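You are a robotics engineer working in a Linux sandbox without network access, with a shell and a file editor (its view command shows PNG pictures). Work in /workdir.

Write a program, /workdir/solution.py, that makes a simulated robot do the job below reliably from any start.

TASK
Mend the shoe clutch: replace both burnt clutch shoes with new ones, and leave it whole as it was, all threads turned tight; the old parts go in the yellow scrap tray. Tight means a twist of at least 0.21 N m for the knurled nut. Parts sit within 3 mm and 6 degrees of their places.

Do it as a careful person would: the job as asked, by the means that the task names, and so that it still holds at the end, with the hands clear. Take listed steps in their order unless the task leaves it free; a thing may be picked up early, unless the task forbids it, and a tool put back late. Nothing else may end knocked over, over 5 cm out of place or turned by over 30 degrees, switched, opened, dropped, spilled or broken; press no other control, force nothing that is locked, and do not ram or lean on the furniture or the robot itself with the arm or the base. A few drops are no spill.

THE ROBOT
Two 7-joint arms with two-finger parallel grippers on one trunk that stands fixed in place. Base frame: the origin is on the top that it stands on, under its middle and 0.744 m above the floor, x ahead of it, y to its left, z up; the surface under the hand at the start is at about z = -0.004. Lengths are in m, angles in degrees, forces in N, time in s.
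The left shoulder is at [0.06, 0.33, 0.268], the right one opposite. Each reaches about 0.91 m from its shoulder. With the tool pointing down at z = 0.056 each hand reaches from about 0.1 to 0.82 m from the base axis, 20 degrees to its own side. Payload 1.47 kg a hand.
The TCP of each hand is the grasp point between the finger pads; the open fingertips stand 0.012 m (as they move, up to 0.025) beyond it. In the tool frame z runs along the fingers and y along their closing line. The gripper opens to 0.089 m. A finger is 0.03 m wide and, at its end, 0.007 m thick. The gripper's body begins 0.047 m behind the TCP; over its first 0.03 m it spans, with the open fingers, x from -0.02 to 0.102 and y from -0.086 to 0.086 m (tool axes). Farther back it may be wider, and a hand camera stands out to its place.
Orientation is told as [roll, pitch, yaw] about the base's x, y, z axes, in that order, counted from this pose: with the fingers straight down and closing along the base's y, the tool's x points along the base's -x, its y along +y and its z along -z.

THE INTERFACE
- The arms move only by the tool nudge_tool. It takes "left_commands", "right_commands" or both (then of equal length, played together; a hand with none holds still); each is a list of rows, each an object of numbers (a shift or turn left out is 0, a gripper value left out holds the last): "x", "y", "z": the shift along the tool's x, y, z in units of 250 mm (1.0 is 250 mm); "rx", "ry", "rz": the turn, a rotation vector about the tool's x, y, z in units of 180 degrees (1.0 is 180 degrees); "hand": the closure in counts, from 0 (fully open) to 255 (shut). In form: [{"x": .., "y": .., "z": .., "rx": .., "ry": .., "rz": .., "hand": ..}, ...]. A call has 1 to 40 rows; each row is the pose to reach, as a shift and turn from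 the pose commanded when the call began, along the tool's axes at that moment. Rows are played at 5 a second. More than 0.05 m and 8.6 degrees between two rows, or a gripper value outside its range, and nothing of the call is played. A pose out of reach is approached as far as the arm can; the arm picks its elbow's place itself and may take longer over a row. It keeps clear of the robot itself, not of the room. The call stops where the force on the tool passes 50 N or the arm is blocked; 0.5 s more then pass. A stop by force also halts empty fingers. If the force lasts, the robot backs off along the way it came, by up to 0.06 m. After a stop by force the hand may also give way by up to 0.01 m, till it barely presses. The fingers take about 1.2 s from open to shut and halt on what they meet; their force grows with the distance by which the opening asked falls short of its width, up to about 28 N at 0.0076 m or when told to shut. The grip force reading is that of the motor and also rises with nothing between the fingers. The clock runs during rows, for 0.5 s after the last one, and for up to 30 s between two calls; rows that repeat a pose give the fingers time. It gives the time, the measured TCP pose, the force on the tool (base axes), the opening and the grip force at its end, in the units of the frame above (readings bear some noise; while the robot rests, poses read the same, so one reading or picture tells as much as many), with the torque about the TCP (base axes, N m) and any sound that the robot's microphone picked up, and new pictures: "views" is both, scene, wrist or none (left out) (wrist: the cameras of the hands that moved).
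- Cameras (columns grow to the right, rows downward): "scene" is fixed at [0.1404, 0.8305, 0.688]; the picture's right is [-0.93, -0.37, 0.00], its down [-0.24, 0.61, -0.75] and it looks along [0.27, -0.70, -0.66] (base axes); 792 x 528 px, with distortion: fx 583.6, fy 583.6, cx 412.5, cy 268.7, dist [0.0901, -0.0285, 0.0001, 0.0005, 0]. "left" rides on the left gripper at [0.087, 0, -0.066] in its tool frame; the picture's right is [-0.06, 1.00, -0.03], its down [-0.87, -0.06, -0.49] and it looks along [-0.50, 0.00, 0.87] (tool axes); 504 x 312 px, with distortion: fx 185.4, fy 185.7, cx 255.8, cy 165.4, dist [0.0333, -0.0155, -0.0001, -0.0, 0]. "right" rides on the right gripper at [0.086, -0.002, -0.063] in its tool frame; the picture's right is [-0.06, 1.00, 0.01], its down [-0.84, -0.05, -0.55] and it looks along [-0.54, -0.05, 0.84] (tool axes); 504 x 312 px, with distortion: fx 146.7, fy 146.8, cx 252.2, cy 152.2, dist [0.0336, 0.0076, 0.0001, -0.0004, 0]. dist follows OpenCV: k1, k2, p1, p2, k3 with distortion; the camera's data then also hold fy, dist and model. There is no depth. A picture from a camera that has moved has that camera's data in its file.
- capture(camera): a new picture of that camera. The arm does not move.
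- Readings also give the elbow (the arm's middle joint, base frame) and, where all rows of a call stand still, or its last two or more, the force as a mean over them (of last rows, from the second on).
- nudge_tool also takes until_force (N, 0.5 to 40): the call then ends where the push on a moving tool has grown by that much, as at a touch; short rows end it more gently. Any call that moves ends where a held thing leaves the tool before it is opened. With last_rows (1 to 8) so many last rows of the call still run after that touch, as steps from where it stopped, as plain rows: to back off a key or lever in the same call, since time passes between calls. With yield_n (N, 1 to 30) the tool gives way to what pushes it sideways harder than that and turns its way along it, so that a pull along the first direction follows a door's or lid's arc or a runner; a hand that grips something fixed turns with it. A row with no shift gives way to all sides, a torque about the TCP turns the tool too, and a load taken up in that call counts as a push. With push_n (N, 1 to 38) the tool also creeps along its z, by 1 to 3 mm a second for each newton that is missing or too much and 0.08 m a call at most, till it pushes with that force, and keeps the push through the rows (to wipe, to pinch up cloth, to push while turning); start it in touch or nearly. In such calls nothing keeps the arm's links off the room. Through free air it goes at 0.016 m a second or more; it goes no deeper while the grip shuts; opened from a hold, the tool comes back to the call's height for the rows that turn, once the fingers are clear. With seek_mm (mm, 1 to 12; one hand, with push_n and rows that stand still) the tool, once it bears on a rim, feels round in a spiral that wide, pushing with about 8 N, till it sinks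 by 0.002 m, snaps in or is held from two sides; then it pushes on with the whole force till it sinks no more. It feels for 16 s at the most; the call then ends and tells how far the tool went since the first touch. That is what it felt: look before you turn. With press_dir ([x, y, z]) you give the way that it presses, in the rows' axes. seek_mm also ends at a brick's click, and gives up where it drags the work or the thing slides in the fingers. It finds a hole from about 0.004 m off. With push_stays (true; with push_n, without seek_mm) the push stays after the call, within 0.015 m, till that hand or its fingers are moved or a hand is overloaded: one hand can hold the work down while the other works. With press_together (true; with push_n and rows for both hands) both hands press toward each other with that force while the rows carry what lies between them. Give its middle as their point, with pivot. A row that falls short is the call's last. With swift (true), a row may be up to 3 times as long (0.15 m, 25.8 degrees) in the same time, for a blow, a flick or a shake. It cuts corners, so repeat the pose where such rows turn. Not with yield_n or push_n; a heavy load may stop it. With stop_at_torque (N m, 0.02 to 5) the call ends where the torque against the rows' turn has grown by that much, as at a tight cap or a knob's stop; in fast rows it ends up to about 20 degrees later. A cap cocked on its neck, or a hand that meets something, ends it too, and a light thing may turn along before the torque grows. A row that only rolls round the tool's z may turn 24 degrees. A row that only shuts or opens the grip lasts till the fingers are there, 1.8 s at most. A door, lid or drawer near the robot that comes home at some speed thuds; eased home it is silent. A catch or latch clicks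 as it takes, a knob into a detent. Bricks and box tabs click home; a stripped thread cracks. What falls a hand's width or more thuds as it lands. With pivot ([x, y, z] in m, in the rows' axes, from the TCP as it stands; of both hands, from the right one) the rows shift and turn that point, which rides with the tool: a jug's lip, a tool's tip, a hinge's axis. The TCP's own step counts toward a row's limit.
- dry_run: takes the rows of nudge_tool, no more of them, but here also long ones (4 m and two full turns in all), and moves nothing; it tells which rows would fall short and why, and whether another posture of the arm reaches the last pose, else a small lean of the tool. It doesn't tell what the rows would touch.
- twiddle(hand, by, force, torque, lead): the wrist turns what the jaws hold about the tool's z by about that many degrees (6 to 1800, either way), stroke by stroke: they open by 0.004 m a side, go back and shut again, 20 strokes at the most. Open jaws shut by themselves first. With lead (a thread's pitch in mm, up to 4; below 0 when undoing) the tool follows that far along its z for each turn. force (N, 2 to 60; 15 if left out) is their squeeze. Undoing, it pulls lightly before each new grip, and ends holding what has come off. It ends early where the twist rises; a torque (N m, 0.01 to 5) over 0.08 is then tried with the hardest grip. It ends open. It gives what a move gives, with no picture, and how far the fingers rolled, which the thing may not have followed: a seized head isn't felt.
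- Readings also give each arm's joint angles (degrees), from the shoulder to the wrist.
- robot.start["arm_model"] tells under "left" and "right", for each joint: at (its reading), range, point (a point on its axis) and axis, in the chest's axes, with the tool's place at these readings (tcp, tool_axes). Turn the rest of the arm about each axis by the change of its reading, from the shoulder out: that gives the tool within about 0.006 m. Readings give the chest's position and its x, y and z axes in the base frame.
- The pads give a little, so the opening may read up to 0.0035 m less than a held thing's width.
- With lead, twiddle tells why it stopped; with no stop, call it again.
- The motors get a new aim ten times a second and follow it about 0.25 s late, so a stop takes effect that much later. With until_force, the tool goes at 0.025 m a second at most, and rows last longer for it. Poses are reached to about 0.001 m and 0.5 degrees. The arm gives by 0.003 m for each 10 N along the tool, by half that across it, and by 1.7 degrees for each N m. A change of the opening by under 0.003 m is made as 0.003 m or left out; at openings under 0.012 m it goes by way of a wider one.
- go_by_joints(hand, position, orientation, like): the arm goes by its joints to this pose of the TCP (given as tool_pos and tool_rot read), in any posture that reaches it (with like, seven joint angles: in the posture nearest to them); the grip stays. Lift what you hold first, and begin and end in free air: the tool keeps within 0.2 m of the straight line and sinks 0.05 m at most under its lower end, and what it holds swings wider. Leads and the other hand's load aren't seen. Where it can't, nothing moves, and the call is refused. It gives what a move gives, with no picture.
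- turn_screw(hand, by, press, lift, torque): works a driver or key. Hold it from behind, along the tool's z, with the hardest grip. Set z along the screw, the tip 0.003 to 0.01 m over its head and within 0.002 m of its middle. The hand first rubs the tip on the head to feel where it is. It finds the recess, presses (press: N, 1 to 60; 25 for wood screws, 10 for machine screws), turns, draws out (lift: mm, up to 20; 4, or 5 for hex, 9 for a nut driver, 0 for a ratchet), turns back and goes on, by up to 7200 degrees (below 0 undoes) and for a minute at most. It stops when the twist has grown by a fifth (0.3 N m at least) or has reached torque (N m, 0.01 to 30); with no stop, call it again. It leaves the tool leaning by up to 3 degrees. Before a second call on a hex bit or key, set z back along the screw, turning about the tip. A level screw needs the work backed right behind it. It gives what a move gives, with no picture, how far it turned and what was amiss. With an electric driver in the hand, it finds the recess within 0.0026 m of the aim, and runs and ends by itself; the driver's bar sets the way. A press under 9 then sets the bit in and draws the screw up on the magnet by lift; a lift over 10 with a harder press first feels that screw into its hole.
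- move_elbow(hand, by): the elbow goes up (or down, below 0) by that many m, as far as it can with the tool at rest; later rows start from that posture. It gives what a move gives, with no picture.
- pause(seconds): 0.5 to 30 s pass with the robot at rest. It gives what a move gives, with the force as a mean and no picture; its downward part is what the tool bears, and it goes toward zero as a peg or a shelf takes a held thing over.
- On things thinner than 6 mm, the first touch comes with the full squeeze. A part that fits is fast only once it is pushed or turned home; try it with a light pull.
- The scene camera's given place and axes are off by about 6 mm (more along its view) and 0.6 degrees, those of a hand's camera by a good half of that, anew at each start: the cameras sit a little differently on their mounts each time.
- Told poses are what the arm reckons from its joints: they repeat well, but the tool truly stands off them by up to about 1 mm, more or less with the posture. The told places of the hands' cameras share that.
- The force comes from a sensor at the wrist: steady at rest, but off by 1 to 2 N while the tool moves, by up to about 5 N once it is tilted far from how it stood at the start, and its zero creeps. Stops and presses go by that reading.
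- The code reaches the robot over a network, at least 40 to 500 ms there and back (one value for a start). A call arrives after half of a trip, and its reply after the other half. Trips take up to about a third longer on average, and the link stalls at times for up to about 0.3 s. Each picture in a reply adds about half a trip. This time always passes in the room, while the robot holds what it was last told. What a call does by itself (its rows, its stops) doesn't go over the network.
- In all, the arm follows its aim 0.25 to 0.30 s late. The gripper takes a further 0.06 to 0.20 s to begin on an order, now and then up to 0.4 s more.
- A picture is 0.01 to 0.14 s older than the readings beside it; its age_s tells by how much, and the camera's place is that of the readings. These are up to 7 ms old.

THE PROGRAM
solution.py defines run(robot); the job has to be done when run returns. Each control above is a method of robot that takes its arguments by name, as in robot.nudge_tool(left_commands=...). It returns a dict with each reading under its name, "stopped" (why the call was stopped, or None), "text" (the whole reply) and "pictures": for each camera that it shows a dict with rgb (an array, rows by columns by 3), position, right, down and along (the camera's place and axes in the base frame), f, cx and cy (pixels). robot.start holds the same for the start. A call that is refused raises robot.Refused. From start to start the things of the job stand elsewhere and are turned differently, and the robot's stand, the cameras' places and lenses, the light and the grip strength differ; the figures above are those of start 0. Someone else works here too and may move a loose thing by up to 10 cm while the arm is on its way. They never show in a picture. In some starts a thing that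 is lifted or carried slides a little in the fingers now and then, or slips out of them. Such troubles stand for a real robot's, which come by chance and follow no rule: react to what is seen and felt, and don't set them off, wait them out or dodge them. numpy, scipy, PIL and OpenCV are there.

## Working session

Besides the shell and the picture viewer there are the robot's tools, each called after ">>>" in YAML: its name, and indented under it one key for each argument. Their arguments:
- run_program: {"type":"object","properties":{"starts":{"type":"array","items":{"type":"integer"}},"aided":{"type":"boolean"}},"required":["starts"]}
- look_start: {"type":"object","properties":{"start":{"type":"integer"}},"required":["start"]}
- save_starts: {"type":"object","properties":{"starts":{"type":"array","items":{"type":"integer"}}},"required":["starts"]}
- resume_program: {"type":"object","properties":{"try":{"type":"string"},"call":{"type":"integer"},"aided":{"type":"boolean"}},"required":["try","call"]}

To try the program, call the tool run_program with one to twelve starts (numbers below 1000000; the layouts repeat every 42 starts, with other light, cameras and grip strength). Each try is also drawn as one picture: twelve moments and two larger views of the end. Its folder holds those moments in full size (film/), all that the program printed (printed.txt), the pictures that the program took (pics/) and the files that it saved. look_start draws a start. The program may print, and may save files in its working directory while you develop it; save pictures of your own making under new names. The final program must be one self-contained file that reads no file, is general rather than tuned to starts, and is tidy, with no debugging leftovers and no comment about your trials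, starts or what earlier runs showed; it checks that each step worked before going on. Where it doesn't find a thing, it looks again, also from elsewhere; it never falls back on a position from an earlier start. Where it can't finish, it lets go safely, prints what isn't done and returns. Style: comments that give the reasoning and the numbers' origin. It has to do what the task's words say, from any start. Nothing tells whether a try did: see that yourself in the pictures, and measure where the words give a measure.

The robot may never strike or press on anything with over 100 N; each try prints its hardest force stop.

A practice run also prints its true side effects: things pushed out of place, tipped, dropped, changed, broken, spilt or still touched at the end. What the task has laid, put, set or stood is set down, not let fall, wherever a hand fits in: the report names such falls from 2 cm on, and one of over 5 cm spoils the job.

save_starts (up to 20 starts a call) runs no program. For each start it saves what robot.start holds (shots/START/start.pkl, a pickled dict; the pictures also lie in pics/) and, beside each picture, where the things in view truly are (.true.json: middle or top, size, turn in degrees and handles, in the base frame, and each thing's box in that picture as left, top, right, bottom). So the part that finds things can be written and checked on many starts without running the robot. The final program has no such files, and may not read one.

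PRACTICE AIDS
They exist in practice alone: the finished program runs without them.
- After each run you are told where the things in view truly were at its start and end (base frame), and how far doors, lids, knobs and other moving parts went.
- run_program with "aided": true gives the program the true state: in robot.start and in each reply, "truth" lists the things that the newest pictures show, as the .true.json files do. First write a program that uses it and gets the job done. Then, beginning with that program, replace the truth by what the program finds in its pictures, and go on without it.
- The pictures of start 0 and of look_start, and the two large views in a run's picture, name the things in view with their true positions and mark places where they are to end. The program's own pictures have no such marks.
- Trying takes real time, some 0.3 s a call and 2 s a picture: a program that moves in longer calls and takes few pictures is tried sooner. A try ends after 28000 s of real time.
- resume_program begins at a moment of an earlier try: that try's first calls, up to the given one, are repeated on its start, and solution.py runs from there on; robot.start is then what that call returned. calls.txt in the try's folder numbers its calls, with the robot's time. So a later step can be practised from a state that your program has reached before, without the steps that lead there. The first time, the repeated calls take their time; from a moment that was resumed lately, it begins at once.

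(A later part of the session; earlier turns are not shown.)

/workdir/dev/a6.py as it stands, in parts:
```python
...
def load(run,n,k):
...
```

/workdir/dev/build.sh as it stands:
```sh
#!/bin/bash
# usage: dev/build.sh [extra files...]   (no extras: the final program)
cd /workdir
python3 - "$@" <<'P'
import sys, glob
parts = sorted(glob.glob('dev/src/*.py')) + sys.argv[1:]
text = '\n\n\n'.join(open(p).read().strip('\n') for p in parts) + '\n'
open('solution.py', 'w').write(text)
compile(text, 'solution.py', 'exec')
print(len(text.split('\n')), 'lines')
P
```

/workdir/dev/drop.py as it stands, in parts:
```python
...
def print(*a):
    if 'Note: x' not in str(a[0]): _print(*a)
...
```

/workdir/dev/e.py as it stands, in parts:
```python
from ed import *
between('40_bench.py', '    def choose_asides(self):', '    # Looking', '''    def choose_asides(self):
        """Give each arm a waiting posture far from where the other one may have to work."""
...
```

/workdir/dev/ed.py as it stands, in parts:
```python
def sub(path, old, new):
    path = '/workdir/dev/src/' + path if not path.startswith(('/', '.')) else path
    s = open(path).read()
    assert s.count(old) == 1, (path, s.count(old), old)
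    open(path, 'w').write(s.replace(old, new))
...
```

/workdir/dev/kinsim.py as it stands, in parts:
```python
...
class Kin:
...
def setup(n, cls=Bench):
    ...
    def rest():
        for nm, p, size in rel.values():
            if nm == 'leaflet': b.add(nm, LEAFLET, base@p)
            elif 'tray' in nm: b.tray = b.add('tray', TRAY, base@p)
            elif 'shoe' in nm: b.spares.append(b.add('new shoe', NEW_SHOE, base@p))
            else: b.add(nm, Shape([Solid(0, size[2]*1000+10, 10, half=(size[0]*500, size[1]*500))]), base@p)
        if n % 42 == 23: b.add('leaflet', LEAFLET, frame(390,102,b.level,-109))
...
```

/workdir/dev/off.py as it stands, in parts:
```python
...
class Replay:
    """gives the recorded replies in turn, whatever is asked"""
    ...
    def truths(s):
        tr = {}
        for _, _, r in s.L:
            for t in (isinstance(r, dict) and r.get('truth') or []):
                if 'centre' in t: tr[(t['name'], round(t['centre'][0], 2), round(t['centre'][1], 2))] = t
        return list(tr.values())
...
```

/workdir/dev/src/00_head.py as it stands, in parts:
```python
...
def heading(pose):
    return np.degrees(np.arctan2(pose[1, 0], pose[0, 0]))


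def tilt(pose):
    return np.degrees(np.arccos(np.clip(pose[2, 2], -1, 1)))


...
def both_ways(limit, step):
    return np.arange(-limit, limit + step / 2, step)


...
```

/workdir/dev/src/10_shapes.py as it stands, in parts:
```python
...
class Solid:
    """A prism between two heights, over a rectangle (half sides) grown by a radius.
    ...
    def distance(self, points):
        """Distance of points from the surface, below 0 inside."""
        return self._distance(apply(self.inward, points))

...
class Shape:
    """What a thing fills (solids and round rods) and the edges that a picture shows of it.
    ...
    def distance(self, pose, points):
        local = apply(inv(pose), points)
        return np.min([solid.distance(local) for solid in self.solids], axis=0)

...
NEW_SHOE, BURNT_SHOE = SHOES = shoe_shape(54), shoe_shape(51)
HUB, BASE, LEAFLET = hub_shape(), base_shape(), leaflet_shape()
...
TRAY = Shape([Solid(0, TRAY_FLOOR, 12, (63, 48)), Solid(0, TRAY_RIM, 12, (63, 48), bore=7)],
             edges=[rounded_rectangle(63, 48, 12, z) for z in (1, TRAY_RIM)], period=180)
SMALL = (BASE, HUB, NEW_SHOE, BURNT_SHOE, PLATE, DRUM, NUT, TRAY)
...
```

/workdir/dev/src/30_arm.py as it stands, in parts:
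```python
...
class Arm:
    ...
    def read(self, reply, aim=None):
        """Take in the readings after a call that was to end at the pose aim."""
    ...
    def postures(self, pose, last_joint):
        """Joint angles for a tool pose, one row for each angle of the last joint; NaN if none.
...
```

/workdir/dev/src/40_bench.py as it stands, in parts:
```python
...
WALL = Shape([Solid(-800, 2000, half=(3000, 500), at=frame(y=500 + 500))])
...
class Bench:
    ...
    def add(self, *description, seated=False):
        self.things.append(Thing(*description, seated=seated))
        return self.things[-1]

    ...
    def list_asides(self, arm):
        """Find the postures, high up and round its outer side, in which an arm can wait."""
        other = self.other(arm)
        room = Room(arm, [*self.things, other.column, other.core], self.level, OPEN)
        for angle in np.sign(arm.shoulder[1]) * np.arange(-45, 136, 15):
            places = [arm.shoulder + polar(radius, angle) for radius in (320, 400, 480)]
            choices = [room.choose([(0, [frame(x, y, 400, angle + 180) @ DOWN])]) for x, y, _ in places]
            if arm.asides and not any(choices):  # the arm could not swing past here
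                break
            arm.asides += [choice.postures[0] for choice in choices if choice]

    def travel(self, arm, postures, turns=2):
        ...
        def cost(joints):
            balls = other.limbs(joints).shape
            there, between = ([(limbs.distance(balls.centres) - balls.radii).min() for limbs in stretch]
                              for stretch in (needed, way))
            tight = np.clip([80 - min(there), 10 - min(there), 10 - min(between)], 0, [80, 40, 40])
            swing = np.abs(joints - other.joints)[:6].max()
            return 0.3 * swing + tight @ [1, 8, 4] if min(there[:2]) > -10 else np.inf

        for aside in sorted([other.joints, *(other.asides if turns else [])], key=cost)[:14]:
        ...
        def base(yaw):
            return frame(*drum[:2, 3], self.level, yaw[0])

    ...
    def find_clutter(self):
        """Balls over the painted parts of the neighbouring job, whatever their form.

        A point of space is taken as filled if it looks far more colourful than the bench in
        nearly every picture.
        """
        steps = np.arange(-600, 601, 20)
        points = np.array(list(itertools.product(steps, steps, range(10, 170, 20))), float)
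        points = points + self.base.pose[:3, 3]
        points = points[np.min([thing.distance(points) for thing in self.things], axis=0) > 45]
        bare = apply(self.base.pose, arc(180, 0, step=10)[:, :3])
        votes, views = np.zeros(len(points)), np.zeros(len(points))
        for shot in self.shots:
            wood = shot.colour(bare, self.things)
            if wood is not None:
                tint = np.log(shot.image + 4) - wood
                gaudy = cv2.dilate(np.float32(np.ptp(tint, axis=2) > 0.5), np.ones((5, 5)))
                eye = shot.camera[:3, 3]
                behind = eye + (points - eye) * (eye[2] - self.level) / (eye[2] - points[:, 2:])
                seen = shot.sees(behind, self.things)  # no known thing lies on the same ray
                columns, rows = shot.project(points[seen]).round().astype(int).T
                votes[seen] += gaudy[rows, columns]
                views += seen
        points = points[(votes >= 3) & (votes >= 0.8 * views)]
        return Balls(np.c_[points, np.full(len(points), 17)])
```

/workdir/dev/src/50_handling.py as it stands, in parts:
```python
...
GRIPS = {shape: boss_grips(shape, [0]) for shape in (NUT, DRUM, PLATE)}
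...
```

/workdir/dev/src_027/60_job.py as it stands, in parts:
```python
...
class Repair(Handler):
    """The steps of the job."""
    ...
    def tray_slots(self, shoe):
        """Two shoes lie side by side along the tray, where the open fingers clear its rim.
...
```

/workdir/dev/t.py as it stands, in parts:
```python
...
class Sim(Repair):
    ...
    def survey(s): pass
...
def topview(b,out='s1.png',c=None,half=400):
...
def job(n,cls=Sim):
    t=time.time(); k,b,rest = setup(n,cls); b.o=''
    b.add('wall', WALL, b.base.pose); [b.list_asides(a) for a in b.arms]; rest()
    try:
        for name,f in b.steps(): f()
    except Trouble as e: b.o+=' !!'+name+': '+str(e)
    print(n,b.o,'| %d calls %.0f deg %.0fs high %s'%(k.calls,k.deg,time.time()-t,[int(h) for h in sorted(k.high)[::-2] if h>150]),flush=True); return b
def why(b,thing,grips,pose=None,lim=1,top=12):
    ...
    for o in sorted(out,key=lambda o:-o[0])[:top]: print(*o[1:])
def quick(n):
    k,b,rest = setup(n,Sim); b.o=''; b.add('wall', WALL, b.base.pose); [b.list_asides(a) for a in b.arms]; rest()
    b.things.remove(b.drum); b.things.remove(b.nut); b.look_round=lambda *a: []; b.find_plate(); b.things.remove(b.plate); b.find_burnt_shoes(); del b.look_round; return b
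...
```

```bash
cd /workdir; cat dev/rec.py; cat dev/drop.py; cat dev/odd.py; cat dev/n.sh; cat dev/ed.py
```

```text
# ---- practice only: record every call for replay ----
import pickle as _pickle, time as _time, traceback as _tb
_NOTES = []
def note(*a):
    _NOTES.append('[%d] t=%s ' % (len(REC.log) - 1, REC.now) + ' '.join(np.array2string(x, precision=2, suppress_small=True, max_line_width=200) if isinstance(x, np.ndarray) else '%.2f' % x if isinstance(x, float) else str(x) for x in a))
class _Rec:
    def __init__(s, robot):
        s._r = robot; s.start = robot.start; s.Refused = robot.Refused; s.truth = {}; s.now = 0
        s.log = [('start', {}, s._slim(robot.start))]
    def _slim(s, r):
        r = dict(r); s.now = r.get('time_s', s.now)
        r['pictures'] = {k: {a: b for a, b in p.items() if a != 'rgb'} for k, p in (r.get('pictures') or {}).items()}
        if r.get('truth'): s.truth = r['truth']
        return r
    def __getattr__(s, name):
        f = getattr(s._r, name)
        def call(**kw):
            try: r = f(**kw)
            except s.Refused as e:
                s.log.append((name, kw, str(e))); note('REFUSED', name, e); raise
            s.log.append((name, kw, s._slim(r)))
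            odd = [l for l in r['text'].split('\n') if not l.startswith(('left_', 'right_', 'chest', 'time_s', 'taken', 'pictures')) and 'joints allow' not in l and 'by as much as was asked' not in l]
            if odd and name not in ('dry_run', 'capture'): note(name, ' | '.join(odd)[:260])
            return r
        return call
_run = run
def run(robot):
    global REC
    REC = _Rec(robot); t = _time.process_time()
    try: _run(REC)
    except Exception: note(_tb.format_exc()); print(_tb.format_exc()[-400:])
    finally:
        note('cpu %.0f s' % (_time.process_time() - t))
        _pickle.dump(REC.log, open('log.pkl', 'wb')); open('notes.txt', 'w').write('\n'.join(_NOTES) + '\n')
def _spy(cls, name, tell):
    f = getattr(cls, name)
    def g(self, *a, **k):
        pre = tell(self, None, None, *a, **k); r = f(self, *a, **k); tell(self, pre, [r], *a, **k); return r
    setattr(cls, name, g)
def _t_realign(s, pre, r, shots):
    if r is None: return s.base.pose
    note('realign', shots[0].arm.side, (s.base.pose - pre)[:3, 3], heading(s.base.pose) - heading(pre), '->', s.base.pose[:3, 3])
def _t_inhand(s, pre, r, shot):
    a = shot.arm
    if r is None: return a.in_hand
    note('in hand', a.held.name, difference(np.eye(4), a.in_hand @ inv(pre)), 'ev', float(evidence([shot], a.held.shape, a.held.pose, s.besides(a.held))), 'gap', a.gap, *_truth_of(a.held))
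def _t_track(s, pre, r, shots, thing, *a, **k):
    if r is None: return thing.pose
    note('track', thing.name, r[0], difference(pre, thing.pose)[[0, 1, 2, 5]], 'ev', float(evidence(shots, thing.shape, thing.pose, s.besides(thing))), *_truth_of(thing))
def _t_play(s, pre, r, rows, gap=None, **k):
    if r is not None: note('  play', s.side, len(rows), np.asarray(rows[-1], float), gap, k, '-> z', s.tool[2, 3], 'gap', s.gap, 'F', s.force, 'T', float(s.twist), 'j7', s.joints[6], 'STOP' if s.stopped else '')
def _t_lower(s, pre, r, arm, target, *a, **k):
    if r is not None: note('lower', arm.held.name, r[0], difference(target, arm.held.pose), *_truth_of(arm.held))
def _t_reach(s, pre, r, hold, thing):
    note('REACH' if r is None else 'reached %s' % r[0], thing.name, hold.arm.side, 'cost', float(hold.cost), thing.pose[:3, 3])
def _t_bring(s, pre, r, hold, targets):
    if r is not None: note('BROUGHT', r[0].pose[:3, 3], heading(r[0].pose), 'tilt', tilt(r[0].pose)) if r[0] is not None else note('NOT brought')
for _c, _n, _t in ((Bench, 'realign', _t_realign), (Handler, 'measure_in_hand', _t_inhand), (Bench, 'track', _t_track), (Arm, 'play', _t_play), (Handler, 'lower', _t_lower), (Handler, 'reach', _t_reach), (Handler, 'bring', _t_bring)): _spy(_c, _n, _t)
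def _truth_of(thing, truth=None):
    best = None; e = thing.shape.edges[:, :3]; mid = apply(thing.pose, np.array([[0, 0, e[:, 2].max() / 2]]))[0]; foot = apply(thing.pose, e)[:, 2].min() if tilt(thing.pose) > 3 else thing.pose[2, 3]
    for t in truth or REC.truth or []:
        if 'centre' in t and thing.name.split()[-1] in t['name'] and ('burnt' in t['name']) == ('burnt' in thing.name):
            c = np.array(t['centre']) * 1000; d = norm(c - mid)
            if best is None or d < best[0]: best = d, np.r_[c[:2] - mid[:2], t['foot_top_z'][0] * 1000 - foot], wrap(t['yaw'] - heading(thing.pose), min(thing.shape.period, 30)), t['tilt']
    return best and ('| true-est', best[1], 'yaw %.1f tilt %.0f' % best[2:]) or ()
# ---- practice only: drop parts on purpose, to try the recovery ----
import pickle as _pk
_SH = {v: k for k, v in list(globals().items()) if isinstance(v, Shape)}
class _Drops: rng = None; left = {}; count = 0; shots = []
_bring = Handler.bring
def _dropping(s, hold, targets):
    arm, thing = hold.arm, hold.arm.held
    if _Drops.rng is None:
        _Drops.rng = np.random.default_rng(int(1e4 * abs(s.robot.start['left_tool_pos'][0] * 7 + s.robot.start['right_tool_pos'][1])) + SALT); _Drops.early = _Drops.rng.random() < EARLY
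    rng = _Drops.rng; shoe = thing.shape in SHOES; lean = shoe or thing.shape is NUT
    due = shoe or _Drops.early or any(x.seated for x in s.spares)
    if due and (thing.shape is NUT or any(g is hold.grip for g in GRIPS[thing.shape])) and _Drops.left.setdefault(thing, COUNTS[thing.name]) > 0:
        for _ in range(12):
            r = rng.choice([rng.uniform(0, 8), rng.uniform(8, 70), rng.uniform(70, 150)], p=[.2, .2, .6]) if thing.shape in (DRUM, PLATE) else rng.uniform(25, 130)
            p = s.base.pose @ frame(*polar(r, rng.uniform(0, 360), 112 + 12 * shoe), rng.uniform(0, 360), lean * rng.uniform(-35, 35), lean * rng.uniform(-10, 10))
            c = s.room(arm, 88, (thing.shape, arm.in_hand)).choose([(0, [p @ inv(arm.in_hand)])], arm.joints)
            if c and c.cost < 150 and s.travel(arm, c.postures):
                _Drops.left[thing] -= 1; arm.held = None; arm.jaws(hold.grip.opening); note('DROPPED', thing.name, r)
                raise Slip('x')
    return _bring(s, hold, targets)
Handler.bring = _dropping
_likeliest = Bench.likeliest
def _lk(s, shots, *a):
    _Drops.shots.append((shots, a[1:])); return _likeliest(s, shots, *a)
Bench.likeliest = _lk
_find = Bench.find_again
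def _fa(s, thing):
    _Drops.shots = mine = []; t0 = _time.process_time()
    known = [(t.name, _SH.get(t.shape), t.pose, t.seated, t is thing) for t in s.things if t.shape in _SH]
    ok = _find(s, thing); cpu = _time.process_time() - t0
    first = mine[0][0][0]; extra = []
    for yaw in (90, -90):
        fake = type('S', (), dict(hand=Thing('h', None, first.hand.pose @ frame(yaw=yaw))))
        extra.append(s.look_at(mine[0][1][0], 200, unlike=fake))
    truth = list(REC.truth); s.robot.capture(camera='scene'); truth += REC.truth
    def slim(x): return dict(x.data), x.arm.camera_error, [(p.name, p.pose, (p.shape.centres, p.shape.radii) if isinstance(p.shape, Balls) else None) for p in x.robot_parts], x.arm.gap
    _pk.dump(dict(known=known, level=s.level, rounds=[([slim(x) for x in sh], a) for sh, a in mine], extra=[slim(x) for x in extra if x], truth=truth, found=thing.pose, ok=ok), open('drop_%02d.pkl' % _Drops.count, 'wb'))
    note('FOUND', _Drops.count, thing.name, ok, len(mine), 'z %.0f tilt %.0f cpu %.0f' % (thing.pose[2, 3] - s.level, tilt(thing.pose), cpu), *_truth_of(thing, truth)); _Drops.count += 1
    return ok
Bench.find_again = _fa
_print = print
def print(*a):
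    if 'Note: x' not in str(a[0]): _print(*a)
SALT, EARLY = 1, 0
COUNTS = {'nut': 3, 'drum': 0, 'side plate': 1, 'burnt shoe': 1, 'new shoe': 2}
"""what was out of the ordinary in runs"""
import sys, re, glob, numpy as np
def vec(s): return np.array([float(x) for x in s.split()])
for d in sorted(set(x for a in sys.argv[1:] for x in glob.glob('/workdir/runs/'+a))):
    print('==', d.split('/')[-1])
    for l in open(d+'/notes.txt'):
        l = re.sub(r' +', ' ', l.strip()).replace('[ ', '[').replace(' ]', ']'); v = [vec(x) for x in re.findall(r'\[([-\d. e]+)\]', l)][1:]
        odd = False
        if ' in hand ' in l: odd = np.abs(v[0][:3]).max() > 1.6 or np.abs(v[0][3:]).max() > 2.6 or float(re.search(r'ev ([-\d.]+)', l)[1]) < .55 or (len(v) > 1 and np.abs(v[1][:2]).max() > 2.6)
        elif ' track ' in l: odd = 'True' in l and (np.abs(v[0][:2]).max() > 4 or abs(v[0][3]) > 4 or (len(v) > 1 and np.abs(v[1][:2]).max() > 4))
        elif ' realign ' in l: odd = np.abs(v[0]).max() > 1.5
        elif ' lower ' in l: odd = 'False' in l or abs(v[0][2]) > 1.7
        elif ' play ' in l: odd = 'seek' in l or np.abs(v[1]).max() > 11
        elif 'reached' in l: odd = 'False' in l
        elif 'REACH' in l or 'BROUGHT' in l or 'torque grew' in l: pass
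        else: odd = True
        if odd: print('  ', l[:190])
#!/bin/bash
# usage: dev/n.sh RUN FROM TO  : notes of these calls
awk -F'[][]' -v a=$2 -v b=$3 '$2>=a && $2<=b' /workdir/runs/$1/notes.txt | sed 's/  */ /g; s/\[ /[/g; s/ \]/]/g' | cut -c1-${4:-200}
def sub(path, old, new):
    path = '/workdir/dev/src/' + path if not path.startswith(('/', '.')) else path
    s = open(path).read()
    assert s.count(old) == 1, (path, s.count(old), old)
    open(path, 'w').write(s.replace(old, new))
def between(path, a, b, new):
    path = '/workdir/dev/src/' + path if not path.startswith(('/', '.')) else path
    s = open(path).read()
    i = s.index(a); j = s.index(b, i) if b else len(s)
    open(path, 'w').write(s[:i] + new + s[j:])
```

```bash
cd /workdir/dev; cat > a11.py <<'E'
from t import *
import signal
class S2(Sim):
    def travel(s, arm, postures, turns=2):
        t=time.time(); r=super().travel(arm,postures,turns); dt=time.time()-t
        if dt>2 or not r: print('  '*(2-turns),'travel',arm.side,arm.held and arm.held.name,turns,r,'%.1f'%dt,arm.joints.round(),postures[0].round(),flush=True)
        return r
    def reach(s,h,t):
        print('reach',t.name,h.arm.side,round(h.cost),flush=True); return super().reach(h,t)
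job(int(sys.argv[1]),S2)
E
OMP_NUM_THREADS=1 timeout 120 python3 a11.py 33 2>&1 | cut -c1-220 | head -60
```

```text
 travel right None 2 False 3.6 [ 15. -29.  -0. 115.   0.  93.   0.] [ 83.  30.  -8.  91.   4.  59. 154.]
reach nut right 62
reach drum right 21
 travel right None 2 False 2.8 [ 15. -29.  -0. 115.   0.  93.   0.] [ 69.  21.   2. 108.  16.  42. -60.]
reach side plate right 66
     travel left None 0 False 0.0 [15.  2.  0. 86. -0. 92.  0.] [-120.    2.   -0.   86.   -0.   92.    0.]
     travel left None 0 False 0.6 [15.  2.  0. 86. -0. 92.  0.] [-135.    2.    0.   86.   -0.   92.    0.]
     travel left None 0 False 0.0 [15.  2.  0. 86. -0. 92.  0.] [-60.   2.   0.  86.  -0.  92.   0.]
     travel left None 0 False 0.0 [15.  2.  0. 86. -0. 92.  0.] [-75.   2.  -0.  86.  -0.  92.   0.]
     travel left None 0 False 0.0 [15.  2.  0. 86. -0. 92.  0.] [-105.    2.    0.   86.   -0.   92.    0.]
     travel left None 0 False 0.0 [15.  2.  0. 86. -0. 92.  0.] [-90.   2.  -0.  86.  -0.  92.   0.]
     travel left None 0 False 0.0 [15.  2.  0. 86. -0. 92.  0.] [-45.   2.   0.  86.  -0.  92.   0.]
     travel left None 0 False 0.0 [15.  2.  0. 86. -0. 92.  0.] [-60. -14.  -0. 103.  -0.  91.   0.]
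     travel left None 0 False 0.0 [15.  2.  0. 86. -0. 92.  0.] [-75. -14.   0. 103.  -0.  91.   0.]
     travel left None 0 False 0.0 [15.  2.  0. 86. -0. 92.  0.] [-90. -14.   0. 103.  -0.  91.   0.]
     travel left None 0 False 0.0 [15.  2.  0. 86. -0. 92.  0.] [-135.  -14.   -0.  103.   -0.   91.    0.]
     travel left None 0 False 0.0 [15.  2.  0. 86. -0. 92.  0.] [-120.  -14.    0.  103.   -0.   91.    0.]
     travel left None 0 False 0.0 [15.  2.  0. 86. -0. 92.  0.] [-105.  -14.   -0.  103.   -0.   91.    0.]
     travel left None 0 False 0.0 [15.  2.  0. 86. -0. 92.  0.] [-135.  -29.    0.  115.   -0.   93.    0.]
 travel right side plate 2 False 2.8 [78. 34. -1. 85.  1. 60. 52.] [ 98.  20.  -2. 117.   1.  43.  80.]
     travel left None 0 False 0.7 [15.  2.  0. 86. -0. 92.  0.] [-135.    2.    0.   86.   -0.   92.    0.]
     travel left None 0 False 0.0 [15.  2.  0. 86. -0. 92.  0.] [-120.    2.   -0.   86.   -0.   92.    0.]
     travel right None 0 True 5.8 [ 15. -29.  -0. 115.   0.  93.   0.] [ 15. -29.  -0. 115.   0.  93.   0.]
   travel left None 1 True 5.8 [45.  2.  0. 86. -0. 92.  0.] [45.  2.  0. 86. -0. 92.  0.]
 travel right None 2 True 6.6 [ 77.  16.   0. 117.   1.  32.  -4.] [ 77.  16.   0. 117.   1.  32.  -4.]
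     travel right None 0 False 3.0 [ 77.  16.   0. 117.   1.  32.  -4.] [ 15. -29.  -0. 115.   0.  93.   0.]
     travel right None 0 False 3.0 [ 77.  16.   0. 117.   1.  32.  -4.] [ 15. -14.  -0. 103.   0.  91.   0.]
     travel right None 0 False 3.2 [ 77.  16.   0. 117.   1.  32.  -4.] [15.  2.  0. 86.  0. 92.  0.]
     travel right None 0 False 3.0 [ 77.  16.   0. 117.   1.  32.  -4.] [ -0. -29.  -0. 115.   0.  93.   0.]
     travel right None 0 False 3.1 [ 77.  16.   0. 117.   1.  32.  -4.] [ -0. -14.  -0. 103.   0.  91.   0.]
     travel right None 0 False 3.1 [ 77.  16.   0. 117.   1.  32.  -4.] [-0.  2.  0. 86.  0. 92.  0.]
     travel right None 0 False 2.5 [ 77.  16.   0. 117.   1.  32.  -4.] [-15.   2.  -0.  86.   0.  92.   0.]
     travel right None 0 False 2.5 [ 77.  16.   0. 117.   1.  32.  -4.] [-15. -29.   0. 115.   0.  93.   0.]
     travel right None 0 False 2.6 [ 77.  16.   0. 117.   1.  32.  -4.] [-15. -14.   0. 103.   0.  91.   0.]
   travel left None 1 True 25.8 [ 45. -14.  -0. 103.  -0.  91.   0.] [ 45. -14.  -0. 103.  -0.  91.   0.]
 travel right None 2 True 25.8 [ 83.  30.  -8.  91.   4.  59. 154.] [ 83.  30.  -8.  91.   4.  59. 154.]
reach burnt shoe left 241
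reach burnt shoe left 295
reach new shoe right 55
reach new shoe left 313
reach side plate right 49
reach drum right 4
     travel right None 0 False 3.1 [78. 34. -1. 85.  1. 60. 52.] [ 30. -14.  -0. 103.   0.  91.   0.]
     travel right None 0 False 3.3 [78. 34. -1. 85.  1. 60. 52.] [ 30. -29.  -0. 115.   0.  93.   0.]
     travel right None 0 False 3.2 [78. 34. -1. 85.  1. 60. 52.] [ 15. -29.  -0. 115.   0.  93.   0.]
     travel right None 0 False 3.2 [78. 34. -1. 85.  1. 60. 52.] [ 15. -14.  -0. 103.   0.  91.   0.]
     travel right None 0 False 3.3 [78. 34. -1. 85.  1. 60. 52.] [15.  2.  0. 86.  0. 92.  0.]
     travel right None 0 False 3.1 [78. 34. -1. 85.  1. 60. 52.] [30.  2.  0. 86.  0. 92.  0.]
     travel right None 0 False 3.0 [78. 34. -1. 85.  1. 60. 52.] [ -0. -29.  -0. 115.   0.  93.   0.]
     travel right None 0 False 3.1 [78. 34. -1. 85.  1. 60. 52.] [ -0. -14.  -0. 103.   0.  91.   0.]
     travel right None 0 False 3.3 [78. 34. -1. 85.  1. 60. 52.] [-0.  2.  0. 86.  0. 92.  0.]
     travel right None 0 False 2.6 [78. 34. -1. 85.  1. 60. 52.] [-15.   2.  -0.  86.   0.  92.   0.]
     travel right None 0 False 2.3 [78. 34. -1. 85.  1. 60. 52.] [-15. -29.   0. 115.   0.  93.   0.]
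     travel right None 0 False 2.6 [78. 34. -1. 85.  1. 60. 52.] [-15. -14.   0. 103.   0.  91.   0.]
     travel right None 0 False 2.1 [78. 34. -1. 85.  1. 60. 52.] [-30. -29.  -0. 115.   0.  93.   0.]
     travel right None 0 False 2.1 [78. 34. -1. 85.  1. 60. 52.] [-30. -14.  -0. 103.   0.  91.   0.]
   travel left None 1 False 40.5 [ 45. -14.  -0. 103.  -0.  91.   0.] [ 15. -14.  -0. 103.  -0.  91.   0.]
     travel right None 0 False 3.3 [78. 34. -1. 85.  1. 60. 52.] [ 30. -29.  -0. 115.   0.  93.   0.]
     travel right None 0 False 3.3 [78. 34. -1. 85.  1. 60. 52.] [ 15. -29.  -0. 115.   0.  93.   0.]
     travel right None 0 False 3.3 [78. 34. -1. 85.  1. 60. 52.] [ 15. -14.  -0. 103.   0.  91.   0.]
```

```bash
cd /workdir/dev; python3 - <<'E'
from ed import *
sub('40_bench.py', "np.arange(-45, 136, 15)", "np.arange(-75, 136, 15)")
E
(OMP_NUM_THREADS=1 timeout 200 python3 a11.py 33 2>&1 | cut -c1-200 | grep -v "False 0\.[0-9]" | head -40) & (OMP_NUM_THREADS=1 timeout 200 python3 t.py 6 18 21 4 > t1.txt 2>&1); wait; cat t1.txt
```

```text
 travel right None 2 False 3.6 [ 15. -29.  -0. 115.   0.  93.   0.] [ 83.  30.  -8.  91.   4.  59. 154.]
reach nut right 62
reach drum right 21
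     travel right None 0 False 2.9 [ 88.  19.  -2. 119.   1.  42. 114.] [ 15. -29.  -0. 115.   0.  93.   0.]
     travel right None 0 False 2.9 [ 88.  19.  -2. 119.   1.  42. 114.] [ 15. -14.  -0. 103.   0.  91.   0.]
     travel right None 0 False 3.0 [ 88.  19.  -2. 119.   1.  42. 114.] [15.  2.  0. 86.  0. 92.  0.]
     travel right None 0 False 2.3 [ 88.  19.  -2. 119.   1.  42. 114.] [ -0. -29.  -0. 115.   0.  93.   0.]
     travel right None 0 False 2.5 [ 88.  19.  -2. 119.   1.  42. 114.] [ -0. -14.  -0. 103.   0.  91.   0.]
     travel right None 0 False 2.6 [ 88.  19.  -2. 119.   1.  42. 114.] [-0.  2.  0. 86.  0. 92.  0.]
     travel right None 0 False 1.8 [ 88.  19.  -2. 119.   1.  42. 114.] [-15.   2.  -0.  86.   0.  92.   0.]
     travel right None 0 False 1.7 [ 88.  19.  -2. 119.   1.  42. 114.] [-15. -29.   0. 115.   0.  93.   0.]
     travel right None 0 False 1.8 [ 88.  19.  -2. 119.   1.  42. 114.] [-15. -14.   0. 103.   0.  91.   0.]
     travel right None 0 False 1.4 [ 88.  19.  -2. 119.   1.  42. 114.] [-30. -29.  -0. 115.   0.  93.   0.]
     travel right None 0 False 1.5 [ 88.  19.  -2. 119.   1.  42. 114.] [-30. -14.  -0. 103.   0.  91.   0.]
     travel right None 0 False 1.5 [ 88.  19.  -2. 119.   1.  42. 114.] [-30.   2.   0.  86.   0.  92.   0.]
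     travel right None 0 False 1.4 [ 88.  19.  -2. 119.   1.  42. 114.] [-45. -29.  -0. 115.   0.  93.   0.]
     travel right None 0 False 1.4 [ 88.  19.  -2. 119.   1.  42. 114.] [-45. -14.  -0. 103.   0.  91.   0.]
   travel left None 1 False 28.6 [ 60. -14.  -0. 103.  -0.  91.   0.] [ 45. -14.  -0. 103.  -0.  91.   0.]
     travel right None 0 False 2.8 [ 88.  19.  -2. 119.   1.  42. 114.] [ 15. -29.  -0. 115.   0.  93.   0.]
     travel right None 0 False 2.3 [ 88.  19.  -2. 119.   1.  42. 114.] [ -0. -29.  -0. 115.   0.  93.   0.]
     travel right None 0 False 2.4 [ 88.  19.  -2. 119.   1.  42. 114.] [ -0. -14.  -0. 103.   0.  91.   0.]
     travel right None 0 False 2.4 [ 88.  19.  -2. 119.   1.  42. 114.] [-0.  2.  0. 86.  0. 92.  0.]
     travel right None 0 False 1.7 [ 88.  19.  -2. 119.   1.  42. 114.] [-15.   2.  -0.  86.   0.  92.   0.]
     travel right None 0 False 1.6 [ 88.  19.  -2. 119.   1.  42. 114.] [-15. -29.   0. 115.   0.  93.   0.]
     travel right None 0 False 1.7 [ 88.  19.  -2. 119.   1.  42. 114.] [-15. -14.   0. 103.   0.  91.   0.]
     travel right None 0 False 1.4 [ 88.  19.  -2. 119.   1.  42. 114.] [-30. -29.  -0. 115.   0.  93.   0.]
     travel right None 0 False 1.5 [ 88.  19.  -2. 119.   1.  42. 114.] [-30. -14.  -0. 103.   0.  91.   0.]
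     travel right None 0 False 1.5 [ 88.  19.  -2. 119.   1.  42. 114.] [-30.   2.   0.  86.   0.  92.   0.]
     travel right None 0 False 1.4 [ 88.  19.  -2. 119.   1.  42. 114.] [-45. -29.  -0. 115.   0.  93.   0.]
     travel right None 0 False 1.4 [ 88.  19.  -2. 119.   1.  42. 114.] [-45. -14.  -0. 103.   0.  91.   0.]
     travel right None 0 False 1.4 [ 88.  19.  -2. 119.   1.  42. 114.] [-45.   2.   0.  86.   0.  92.   0.]
     travel right None 0 False 1.2 [ 88.  19.  -2. 119.   1.  42. 114.] [-60.   2.  -0.  86.   0.  92.   0.]
   travel left None 1 False 24.6 [ 60. -14.  -0. 103.  -0.  91.   0.] [45.  2.  0. 86. -0. 92.  0.]
     travel right None 0 False 2.9 [ 88.  19.  -2. 119.   1.  42. 114.] [30.  2.  0. 86.  0. 92.  0.]
     travel right None 0 False 2.8 [ 88.  19.  -2. 119.   1.  42. 114.] [ 15. -29.  -0. 115.   0.  93.   0.]
     travel right None 0 False 2.8 [ 88.  19.  -2. 119.   1.  42. 114.] [ 15. -14.  -0. 103.   0.  91.   0.]
     travel right None 0 False 2.8 [ 88.  19.  -2. 119.   1.  42. 114.] [15.  2.  0. 86.  0. 92.  0.]
     travel right None 0 False 2.2 [ 88.  19.  -2. 119.   1.  42. 114.] [ -0. -29.  -0. 115.   0.  93.   0.]
     travel right None 0 False 2.3 [ 88.  19.  -2. 119.   1.  42. 114.] [ -0. -14.  -0. 103.   0.  91.   0.]
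     travel right None 0 False 2.4 [ 88.  19.  -2. 119.   1.  42. 114.] [-0.  2.  0. 86.  0. 92.  0.]
6 nR47N-175 >p dR3>p sR50>p bL169>T bL156>T nR53>C nR51>C sR49>C dR3>C nR53>C nR50N175  | 44 calls 3073 deg 6s high []
18 nR64N-175 >p dR2>p sR47>p bL158>T bL153>T nR51>C nL48>C sR47>C dR3>C nR54>C nR55N175  | 48 calls 3465 deg 6s high []
21 nR48N-175 >p dR5>p sR49>p bL162>T bL105>T nR54>C nR47>C sR45>C dR4>C nR53>C nR43N175  | 47 calls 3207 deg 6s high []
4 nR41N-175 >p dR4>p sR54>p bL210>T bL311>T nR47>C nR75>p nL268>C sR49>C dR4>C nR54>C nR63N175  | 53 calls 3506 deg 13s high []
```

```bash
cd /workdir/dev; cat > a12.py <<'E'
from t import *
n=int(sys.argv[1]); k,b,rest = setup(n,Sim); b.o=''; b.add('wall', WALL, b.base.pose); [b.list_asides(a) for a in b.arms]; rest()
for a in b.arms: print(a.side,[(int(round(q[0])),int(q[1])) for q in a.asides])
print(b.base.pose[:3,3], heading(b.base.pose))
b.arms[0].joints=np.array([60,-14,0,103,0,91,0.]); b.arms[1].joints=np.array([88,19,-2,119,1,42,114.])
topview(b,half=600)
E
python3 a12.py 33
```

```text
left [(75, -28), (75, -13), (75, 2), (60, -28), (60, -13), (60, 2), (45, -28), (45, -13), (45, 2), (30, -28), (30, -13), (30, 2), (15, -28), (15, -13), (15, 2), (0, -28), (0, -13), (0, 2), (-15, -28), (-15, -13), (-15, 2), (-30, -28), (-30, -13), (-30, 2), (-45, -28), (-45, -13), (-45, 2), (-60, -28), (-60, -13), (-60, 2), (-75, -28), (-75, -13), (-75, 2), (-90, -28), (-90, -13), (-90, 2), (-105, -28), (-105, -13), (-105, 2), (-120, -28), (-120, -13), (-120, 2), (-135, -28), (-135, -13), (-135, 2)]
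right [(75, -28), (75, -13), (75, 2), (60, -28), (60, -13), (60, 2), (45, -28), (45, -13), (45, 2), (30, -28), (30, -13), (30, 2), (15, -28), (15, -13), (15, 2), (0, -28), (0, -13), (0, 2), (-15, -28), (-15, -13), (-15, 2), (-30, -28), (-30, -13), (-30, 2), (-45, -28), (-45, -13), (-45, 2), (-60, -28), (-60, -13), (-60, 2), (-75, -28), (-75, -13), (-75, 2), (-90, -28), (-90, -13), (-90, 2), (-105, -28), (-105, -13), (-105, 2), (-120, -28), (-120, -13), (-120, 2), (-135, -28), (-135, -13), (-135, 2)]
[195.  275.   -8.7] -80.0
```

View /workdir/dev/s1.png

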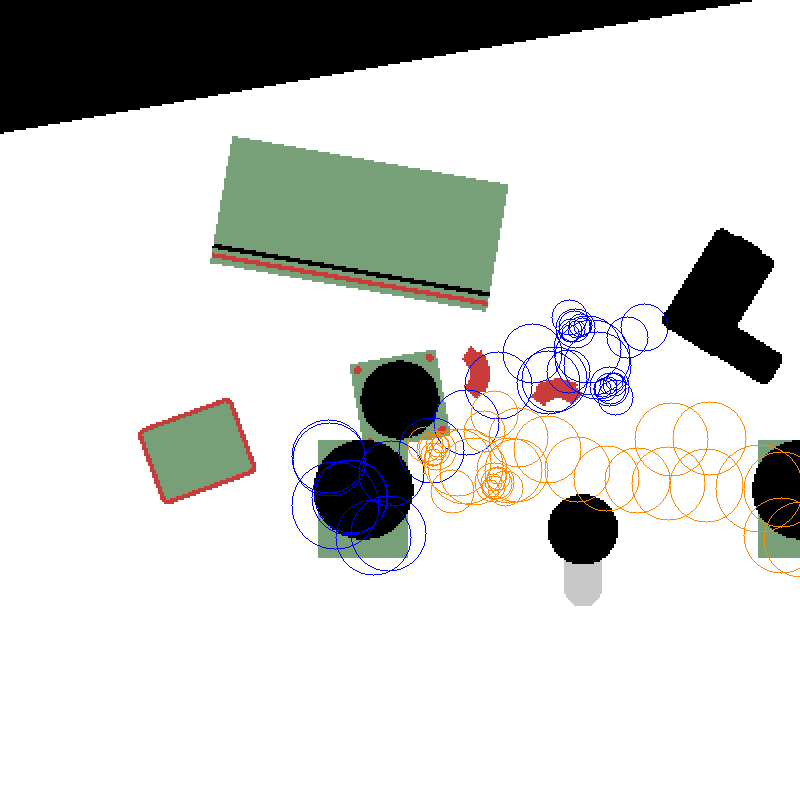

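```bash
cd /workdir/dev; python3 - <<'E'
from ed import *
sub('40_bench.py', "np.arange(-75, 136, 15)", "np.arange(-45, 136, 15)")
sub('40_bench.py', """            return 0.3 * swing + tight @ [1, 8, 4] if min(there[:2]) > -10 else np.inf
""", """            inward = max(joints[0] + 15, 0)  # waiting on its inner side, it may shut this arm in
            return 0.3 * swing + 2 * inward + tight @ [1, 8, 4] if min(there[:2]) > -10 else np.inf
""")
E
(OMP_NUM_THREADS=1 timeout 560 python3 t.py 33 $(seq 0 2 41) > t0.txt 2>&1) & (OMP_NUM_THREADS=1 timeout 560 python3 t.py $(seq 1 2 31) 35 37 39 41 > t1.txt 2>&1); wait; cat t0.txt t1.txt | sed 's/^\([0-9]*\) [^|!]*/\1 /' | sort -n | paste - - 
```

```text
0 | 42 calls 2990 deg 6s high []	1 | 41 calls 2991 deg 5s high []
2 | 53 calls 3463 deg 7s high []	3 | 50 calls 3440 deg 6s high []
4 | 58 calls 3703 deg 15s high []	5 | 49 calls 3618 deg 6s high []
6 | 43 calls 3246 deg 6s high []	7 | 52 calls 3512 deg 7s high []
8 | 65 calls 3617 deg 19s high []	9 | 45 calls 3123 deg 6s high []
10 | 63 calls 3687 deg 9s high []	11 | 60 calls 4142 deg 33s high []
12 | 48 calls 3052 deg 11s high [154]	13 | 50 calls 3796 deg 13s high []
14 | 59 calls 3684 deg 6s high []	15 | 46 calls 3356 deg 6s high []
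16 | 50 calls 3293 deg 7s high []	17 | 65 calls 3649 deg 21s high [214]
18 | 49 calls 3048 deg 6s high []	19 | 47 calls 3470 deg 6s high []
20 | 43 calls 2865 deg 6s high []	21 | 45 calls 3167 deg 6s high []
22 | 61 calls 3766 deg 11s high []	23 | 46 calls 3262 deg 6s high []
24 | 50 calls 3527 deg 11s high []	25 | 49 calls 3394 deg 10s high []
26 | 51 calls 3224 deg 13s high []	27 | 66 calls 4093 deg 11s high [157]
28 | 77 calls 3988 deg 8s high []	29 | 46 calls 2795 deg 6s high []
30 | 48 calls 3275 deg 41s high [200]	31 | 42 calls 3067 deg 5s high []
32 | 50 calls 3545 deg 6s high []	33 | 60 calls 4119 deg 8s high []
34 | 52 calls 3637 deg 6s high []	35 | 51 calls 3305 deg 6s high []
36 | 51 calls 3392 deg 6s high []	37 | 58 calls 3479 deg 6s high []
38 | 47 calls 3692 deg 6s high []	39 | 53 calls 3688 deg 11s high []
40 | 50 calls 3729 deg 6s high []	41 | 52 calls 3295 deg 6s high []
```

```bash
cd /workdir/dev; cat > a13.py <<'E'
import glob
src=open('off.py').read().replace('/workdir/dev/src/','/workdir/dev/src_027/'); exec(src)
R=Replay('027_start26'); b=Repair(R); b.survey()
pickle.dump([(t.name,t.pose,(t.shape.centres,t.shape.radii) if isinstance(t.shape,Balls) else None) for t in b.things],open('s26.pkl','wb'))
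for t in b.things: print(t.name,t.pose[:3,3],heading(t.pose))
for t in R.truths():
    if 'tray' in t['name'] or 'leaf' in t['name']: print(t['name'],t['centre'],t['yaw'])
c=b.clutter.shape.centres; d=norm(c[:,:2]-b.tray.pose[:2,3],axis=1); print(len(c),c[d<250])
def names(R): return ['own','level']+[t.name for t in R.things]+['A.own','A.level']+['A.'+t.name for t in R.things if t.shape not in SMALL]
t=open('t.py').read(); exec(t[t.index('def why'):t.index('def quick')])
sh=b.spares[0]
for p in b.tray_slots(sh): print(p[:3,3],heading(p),tilt(p)); why(b,sh,GRIPS[NEW_SHOE],p,top=1)
E
OMP_NUM_THREADS=1 python3 a13.py 2>&1 | cut -c1-200 | tail -50
```

```text
base [234.03 153.18  -4.22] 9.0
drum [234.03 153.18  31.48] 39.17438314126492
nut [234.03 153.18  79.08] 39.17438314126492
leaflet [488.05  98.7   -3.9 ] -70.4564008146749
wall [233.56 153.15  -4.59] -81.0
tray [192.48 428.28  -4.14] 118.90628774562363
new shoe [136.6   77.76  -4.26] 91.945716772924
new shoe [337.06  55.69  -3.73] 12.349225618868685
clutter [0. 0. 0.] 0.0
leaflet [0.489, 0.097, 0.13] -71.0
yellow scrap tray [0.196, 0.429, 0.011] -62.0
62 [[254.03 433.18 125.78]
 [254.03 433.18 145.78]]
[171.47 416.68  -0.14] -151.0937122547262 0.0006331570624502174
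r 3 {'clutter': -9, 'column': -58, 'arm': -64, 'A.column': -69, 'A.arm': -75} [ 72.  76.  38.  41. -55.  67.  74.]
[171.47 416.68   2.53] -151.09362338189104 7.9999683284825105
r 1 {'clutter': -9, 'column': -56, 'arm': -62, 'A.column': -67, 'A.arm': -73} [ 71.  77.  44.  39. -60.  70.  74.]
[171.47 416.68   2.53] -151.09380112757518 8.00003172117762
l 2 {'clutter': -12} [ 16. -59. -76. 176. -63.  72.  36.]
[171.47 416.68  -0.14] 28.906287745273797 0.0006331570624502174
l 9 {'clutter': -18} [ 17. -51. -74. 175. -59.  66.  34.]
[171.47 416.68   2.53] 28.90619887242483 8.00003172117762
l 7 {'clutter': -17} [ 16. -52. -74. 175. -60.  66.  34.]
[171.47 416.68   2.53] 28.90637661810895 7.9999683284825105
l 4 {'own': -16, 'clutter': -21} [  20.  -51.  -74.  173.  -56.   68. -146.]
[213.49 439.88  -0.14] -151.0937122547262 0.0006331570624502174
l 2 {'clutter': -35} [ 17. -49. -75. 174. -65.  56.  36.]
[213.49 439.88   2.53] -151.09362338189104 7.9999683284825105
r 10 {'column': -91, 'arm': -81, 'A.own': -26, 'A.column': -85, 'A.arm': -84} [ 104.   75.  -40.   53.    9.   42. -118.]
[213.49 439.88   2.53] -151.09380112757518 8.00003172117762
l 0 {'clutter': -38} [ 19. -48. -75. 173. -63.  57.  36.]
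[213.49 439.88  -0.14] 28.906287745273797 0.0006331570624502174
l 5 {'clutter': -13} [ -96.   14.   61.  151.  -16.   62. -170.]
[213.49 439.88   2.53] 28.90619887242483 8.00003172117762
l 5 {'clutter': -10} [  3.  17. -34. 144.   6.  69. 170.]
[213.49 439.88   2.53] 28.90637661810895 7.9999683284825105
l 11 {'clutter': -30} [ 38.  -6. -73. 158. -10.  54.   4.]
```

```bash
cd /workdir/dev; cat kinsim.py; cat > a14.py <<'E'
from t import *
L=pickle.load(open('lay.pkl','rb')); out=[]
for n,(base,things) in L.items():
    mine=[(nm,p,s) for nm,p,s in things.values() if 'tray' in nm and 'yellow' in nm or 'shoe' in nm]
    for nm,p,s in things.values():
        if norm(p[:2,3])>120 and not any(k in nm for k in('shoe','yellow scrap','leaflet')) and max(s)<600:
            sh=Shape([Solid(-50,50,half=(s[0]/2,s[1]/2))])
            for m,q,_ in mine: out.append((round(float(sh.distance(p,np.array([[*q[:2,3],p[2,3]]]))[0])),n,nm,m,round(s[2])))
for o in sorted(out)[:12]: print(o)
E
python3 a14.py
```

```text
"""a robot without physics or pictures, for checking the planning"""
from off import *
LAY = pickle.load(open('/workdir/dev/lay.pkl','rb'))
class Kin:
    class Refused(Exception): pass
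    def __init__(s, n):
        s.start = start_of(n); s.r = {k: v for k, v in s.start.items() if k != 'pictures'}; s.calls = 0; s.deg = 0; s.high = [0]
        s.arms = {k: Arm(s, k) for k in ('left', 'right')}
    def put(s, side, q):
        tool = s.arms[side].skeleton(q)[0]
        s.r[side+'_joint angles'] = q; s.r[side+'_tool_pos'] = tool[:3, 3]/1000
        s.r[side+'_tool_rot'] = Rotation.from_matrix((tool@DOWN)[:3, :3]).as_euler('xyz', degrees=True)
        s.arms[side].read(s.r); return dict(s.r)
    def go_by_joints(s, hand, position, orientation, like):
        b = getattr(s,'b',None); a = b and b.arms[hand == 'right']
        if a and a.held: s.high.append(a.skeleton(np.linspace(a.joints, like, 9))[0][:,2,3].max() - (a.tool - a.held.pose)[2,3] - b.level)
        s.calls += 1; s.deg += np.abs(np.array(like)-s.r[hand+'_joint angles']).max(); return s.put(hand, np.array(like))
    def nudge_tool(s, **kw):
        side = 'left' if 'left_commands' in kw else 'right'; c = kw[side+'_commands'][-1]; a = s.arms[side]
        h = kw[side+'_commands'][0].get('hand')
        if h is not None: s.r[side+'_finger_gap'] = max(.0889*(1-h/255), getattr(s,'width',0)/1000)
        six = np.array([c[k] for k in ('x','y','z','rx','ry','rz')])*[250,250,250,180,180,180]
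        q = a.postures(a.tool@change(six), np.arange(-175,175,.5)); want = a.joints.copy(); want[6] += six[5]*a.signs[6]
        return s.put(side, q[np.nan_to_num(norm(q-want,axis=1),nan=1e9).argmin()])
def setup(n, cls=Bench):
    k = Kin(n); b = k.b = cls(k); base, rel = LAY[n]; b.level = base[2,3]
    for a in b.arms: a.glide(raised(a.tool, max(HIGH - a.tool[2, 3], 15))); a.aside = a.joints
    b.base = b.add('base', BASE, base, seated=True); b.drum = b.add('drum', DRUM, raised(base, DRUM_SEAT), seated=True); b.nut = b.add('nut', NUT, raised(base, NUT_SEAT), seated=True)
    def rest():
        for nm, p, size in rel.values():
            if nm == 'leaflet': b.add(nm, LEAFLET, base@p)
            elif 'tray' in nm: b.tray = b.add('tray', TRAY, base@p)
            elif 'shoe' in nm: b.spares.append(b.add('new shoe', NEW_SHOE, base@p))
            else: b.add(nm, Shape([Solid(0, size[2]*1000+10, 10, half=(size[0]*500, size[1]*500))]), base@p)
        if n % 42 == 23: b.add('leaflet', LEAFLET, frame(390,102,b.level,-109))
    return k, b, rest
(136, 11, 'wheel hood', 'relined clutch shoe', 0)
(136, 53, 'wheel hood', 'relined clutch shoe', 0)
(156, 9, 'wheel hood', 'relined clutch shoe', 0)
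(156, 51, 'wheel hood', 'relined clutch shoe', 0)
(156, 93, 'wheel hood', 'relined clutch shoe', 0)
(160, 10, 'wheel hood', 'relined clutch shoe', 0)
(160, 52, 'wheel hood', 'relined clutch shoe', 0)
(171, 40, 'wheel hood', 'relined clutch shoe', 0)
(171, 82, 'wheel hood', 'relined clutch shoe', 0)
(180, 41, 'wheel hood', 'relined clutch shoe', 0)
(180, 83, 'wheel hood', 'relined clutch shoe', 0)
(189, 2, 'wheel hood', 'relined clutch shoe', 0)
```

```bash
cd /workdir/dev; python3 - <<'E'
from ed import *
sub('40_bench.py', """        A point of space is taken as filled if it looks far more colourful than the bench in
        nearly every picture.
        \"\"\"
        steps = np.arange(-600, 601, 20)
        points = np.array(list(itertools.product(steps, steps, range(10, 170, 20))), float)
        points = points + self.base.pose[:3, 3]
        points = points[np.min([thing.distance(points) for thing in self.things], axis=0) > 45]
""", """        A point of space is taken as filled if it looks far more colourful than the bench in
        nearly every picture, and is neither over nor close by a thing of this job.
        \"\"\"
        steps = both_ways(600, 20)
        spots = np.array(list(itertools.product(steps, steps, [10]))) + self.base.pose[:3, 3]
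        for thing in self.things:
            spots = spots[thing.distance(spots) > (130 if thing.shape in (TRAY, BASE) else 45)]
        points = np.vstack([spots + [0, 0, z] for z in range(0, 160, 20)])
""")
E
cd ..; dev/build.sh dev/rec.py
```

```text
2077 lines
```

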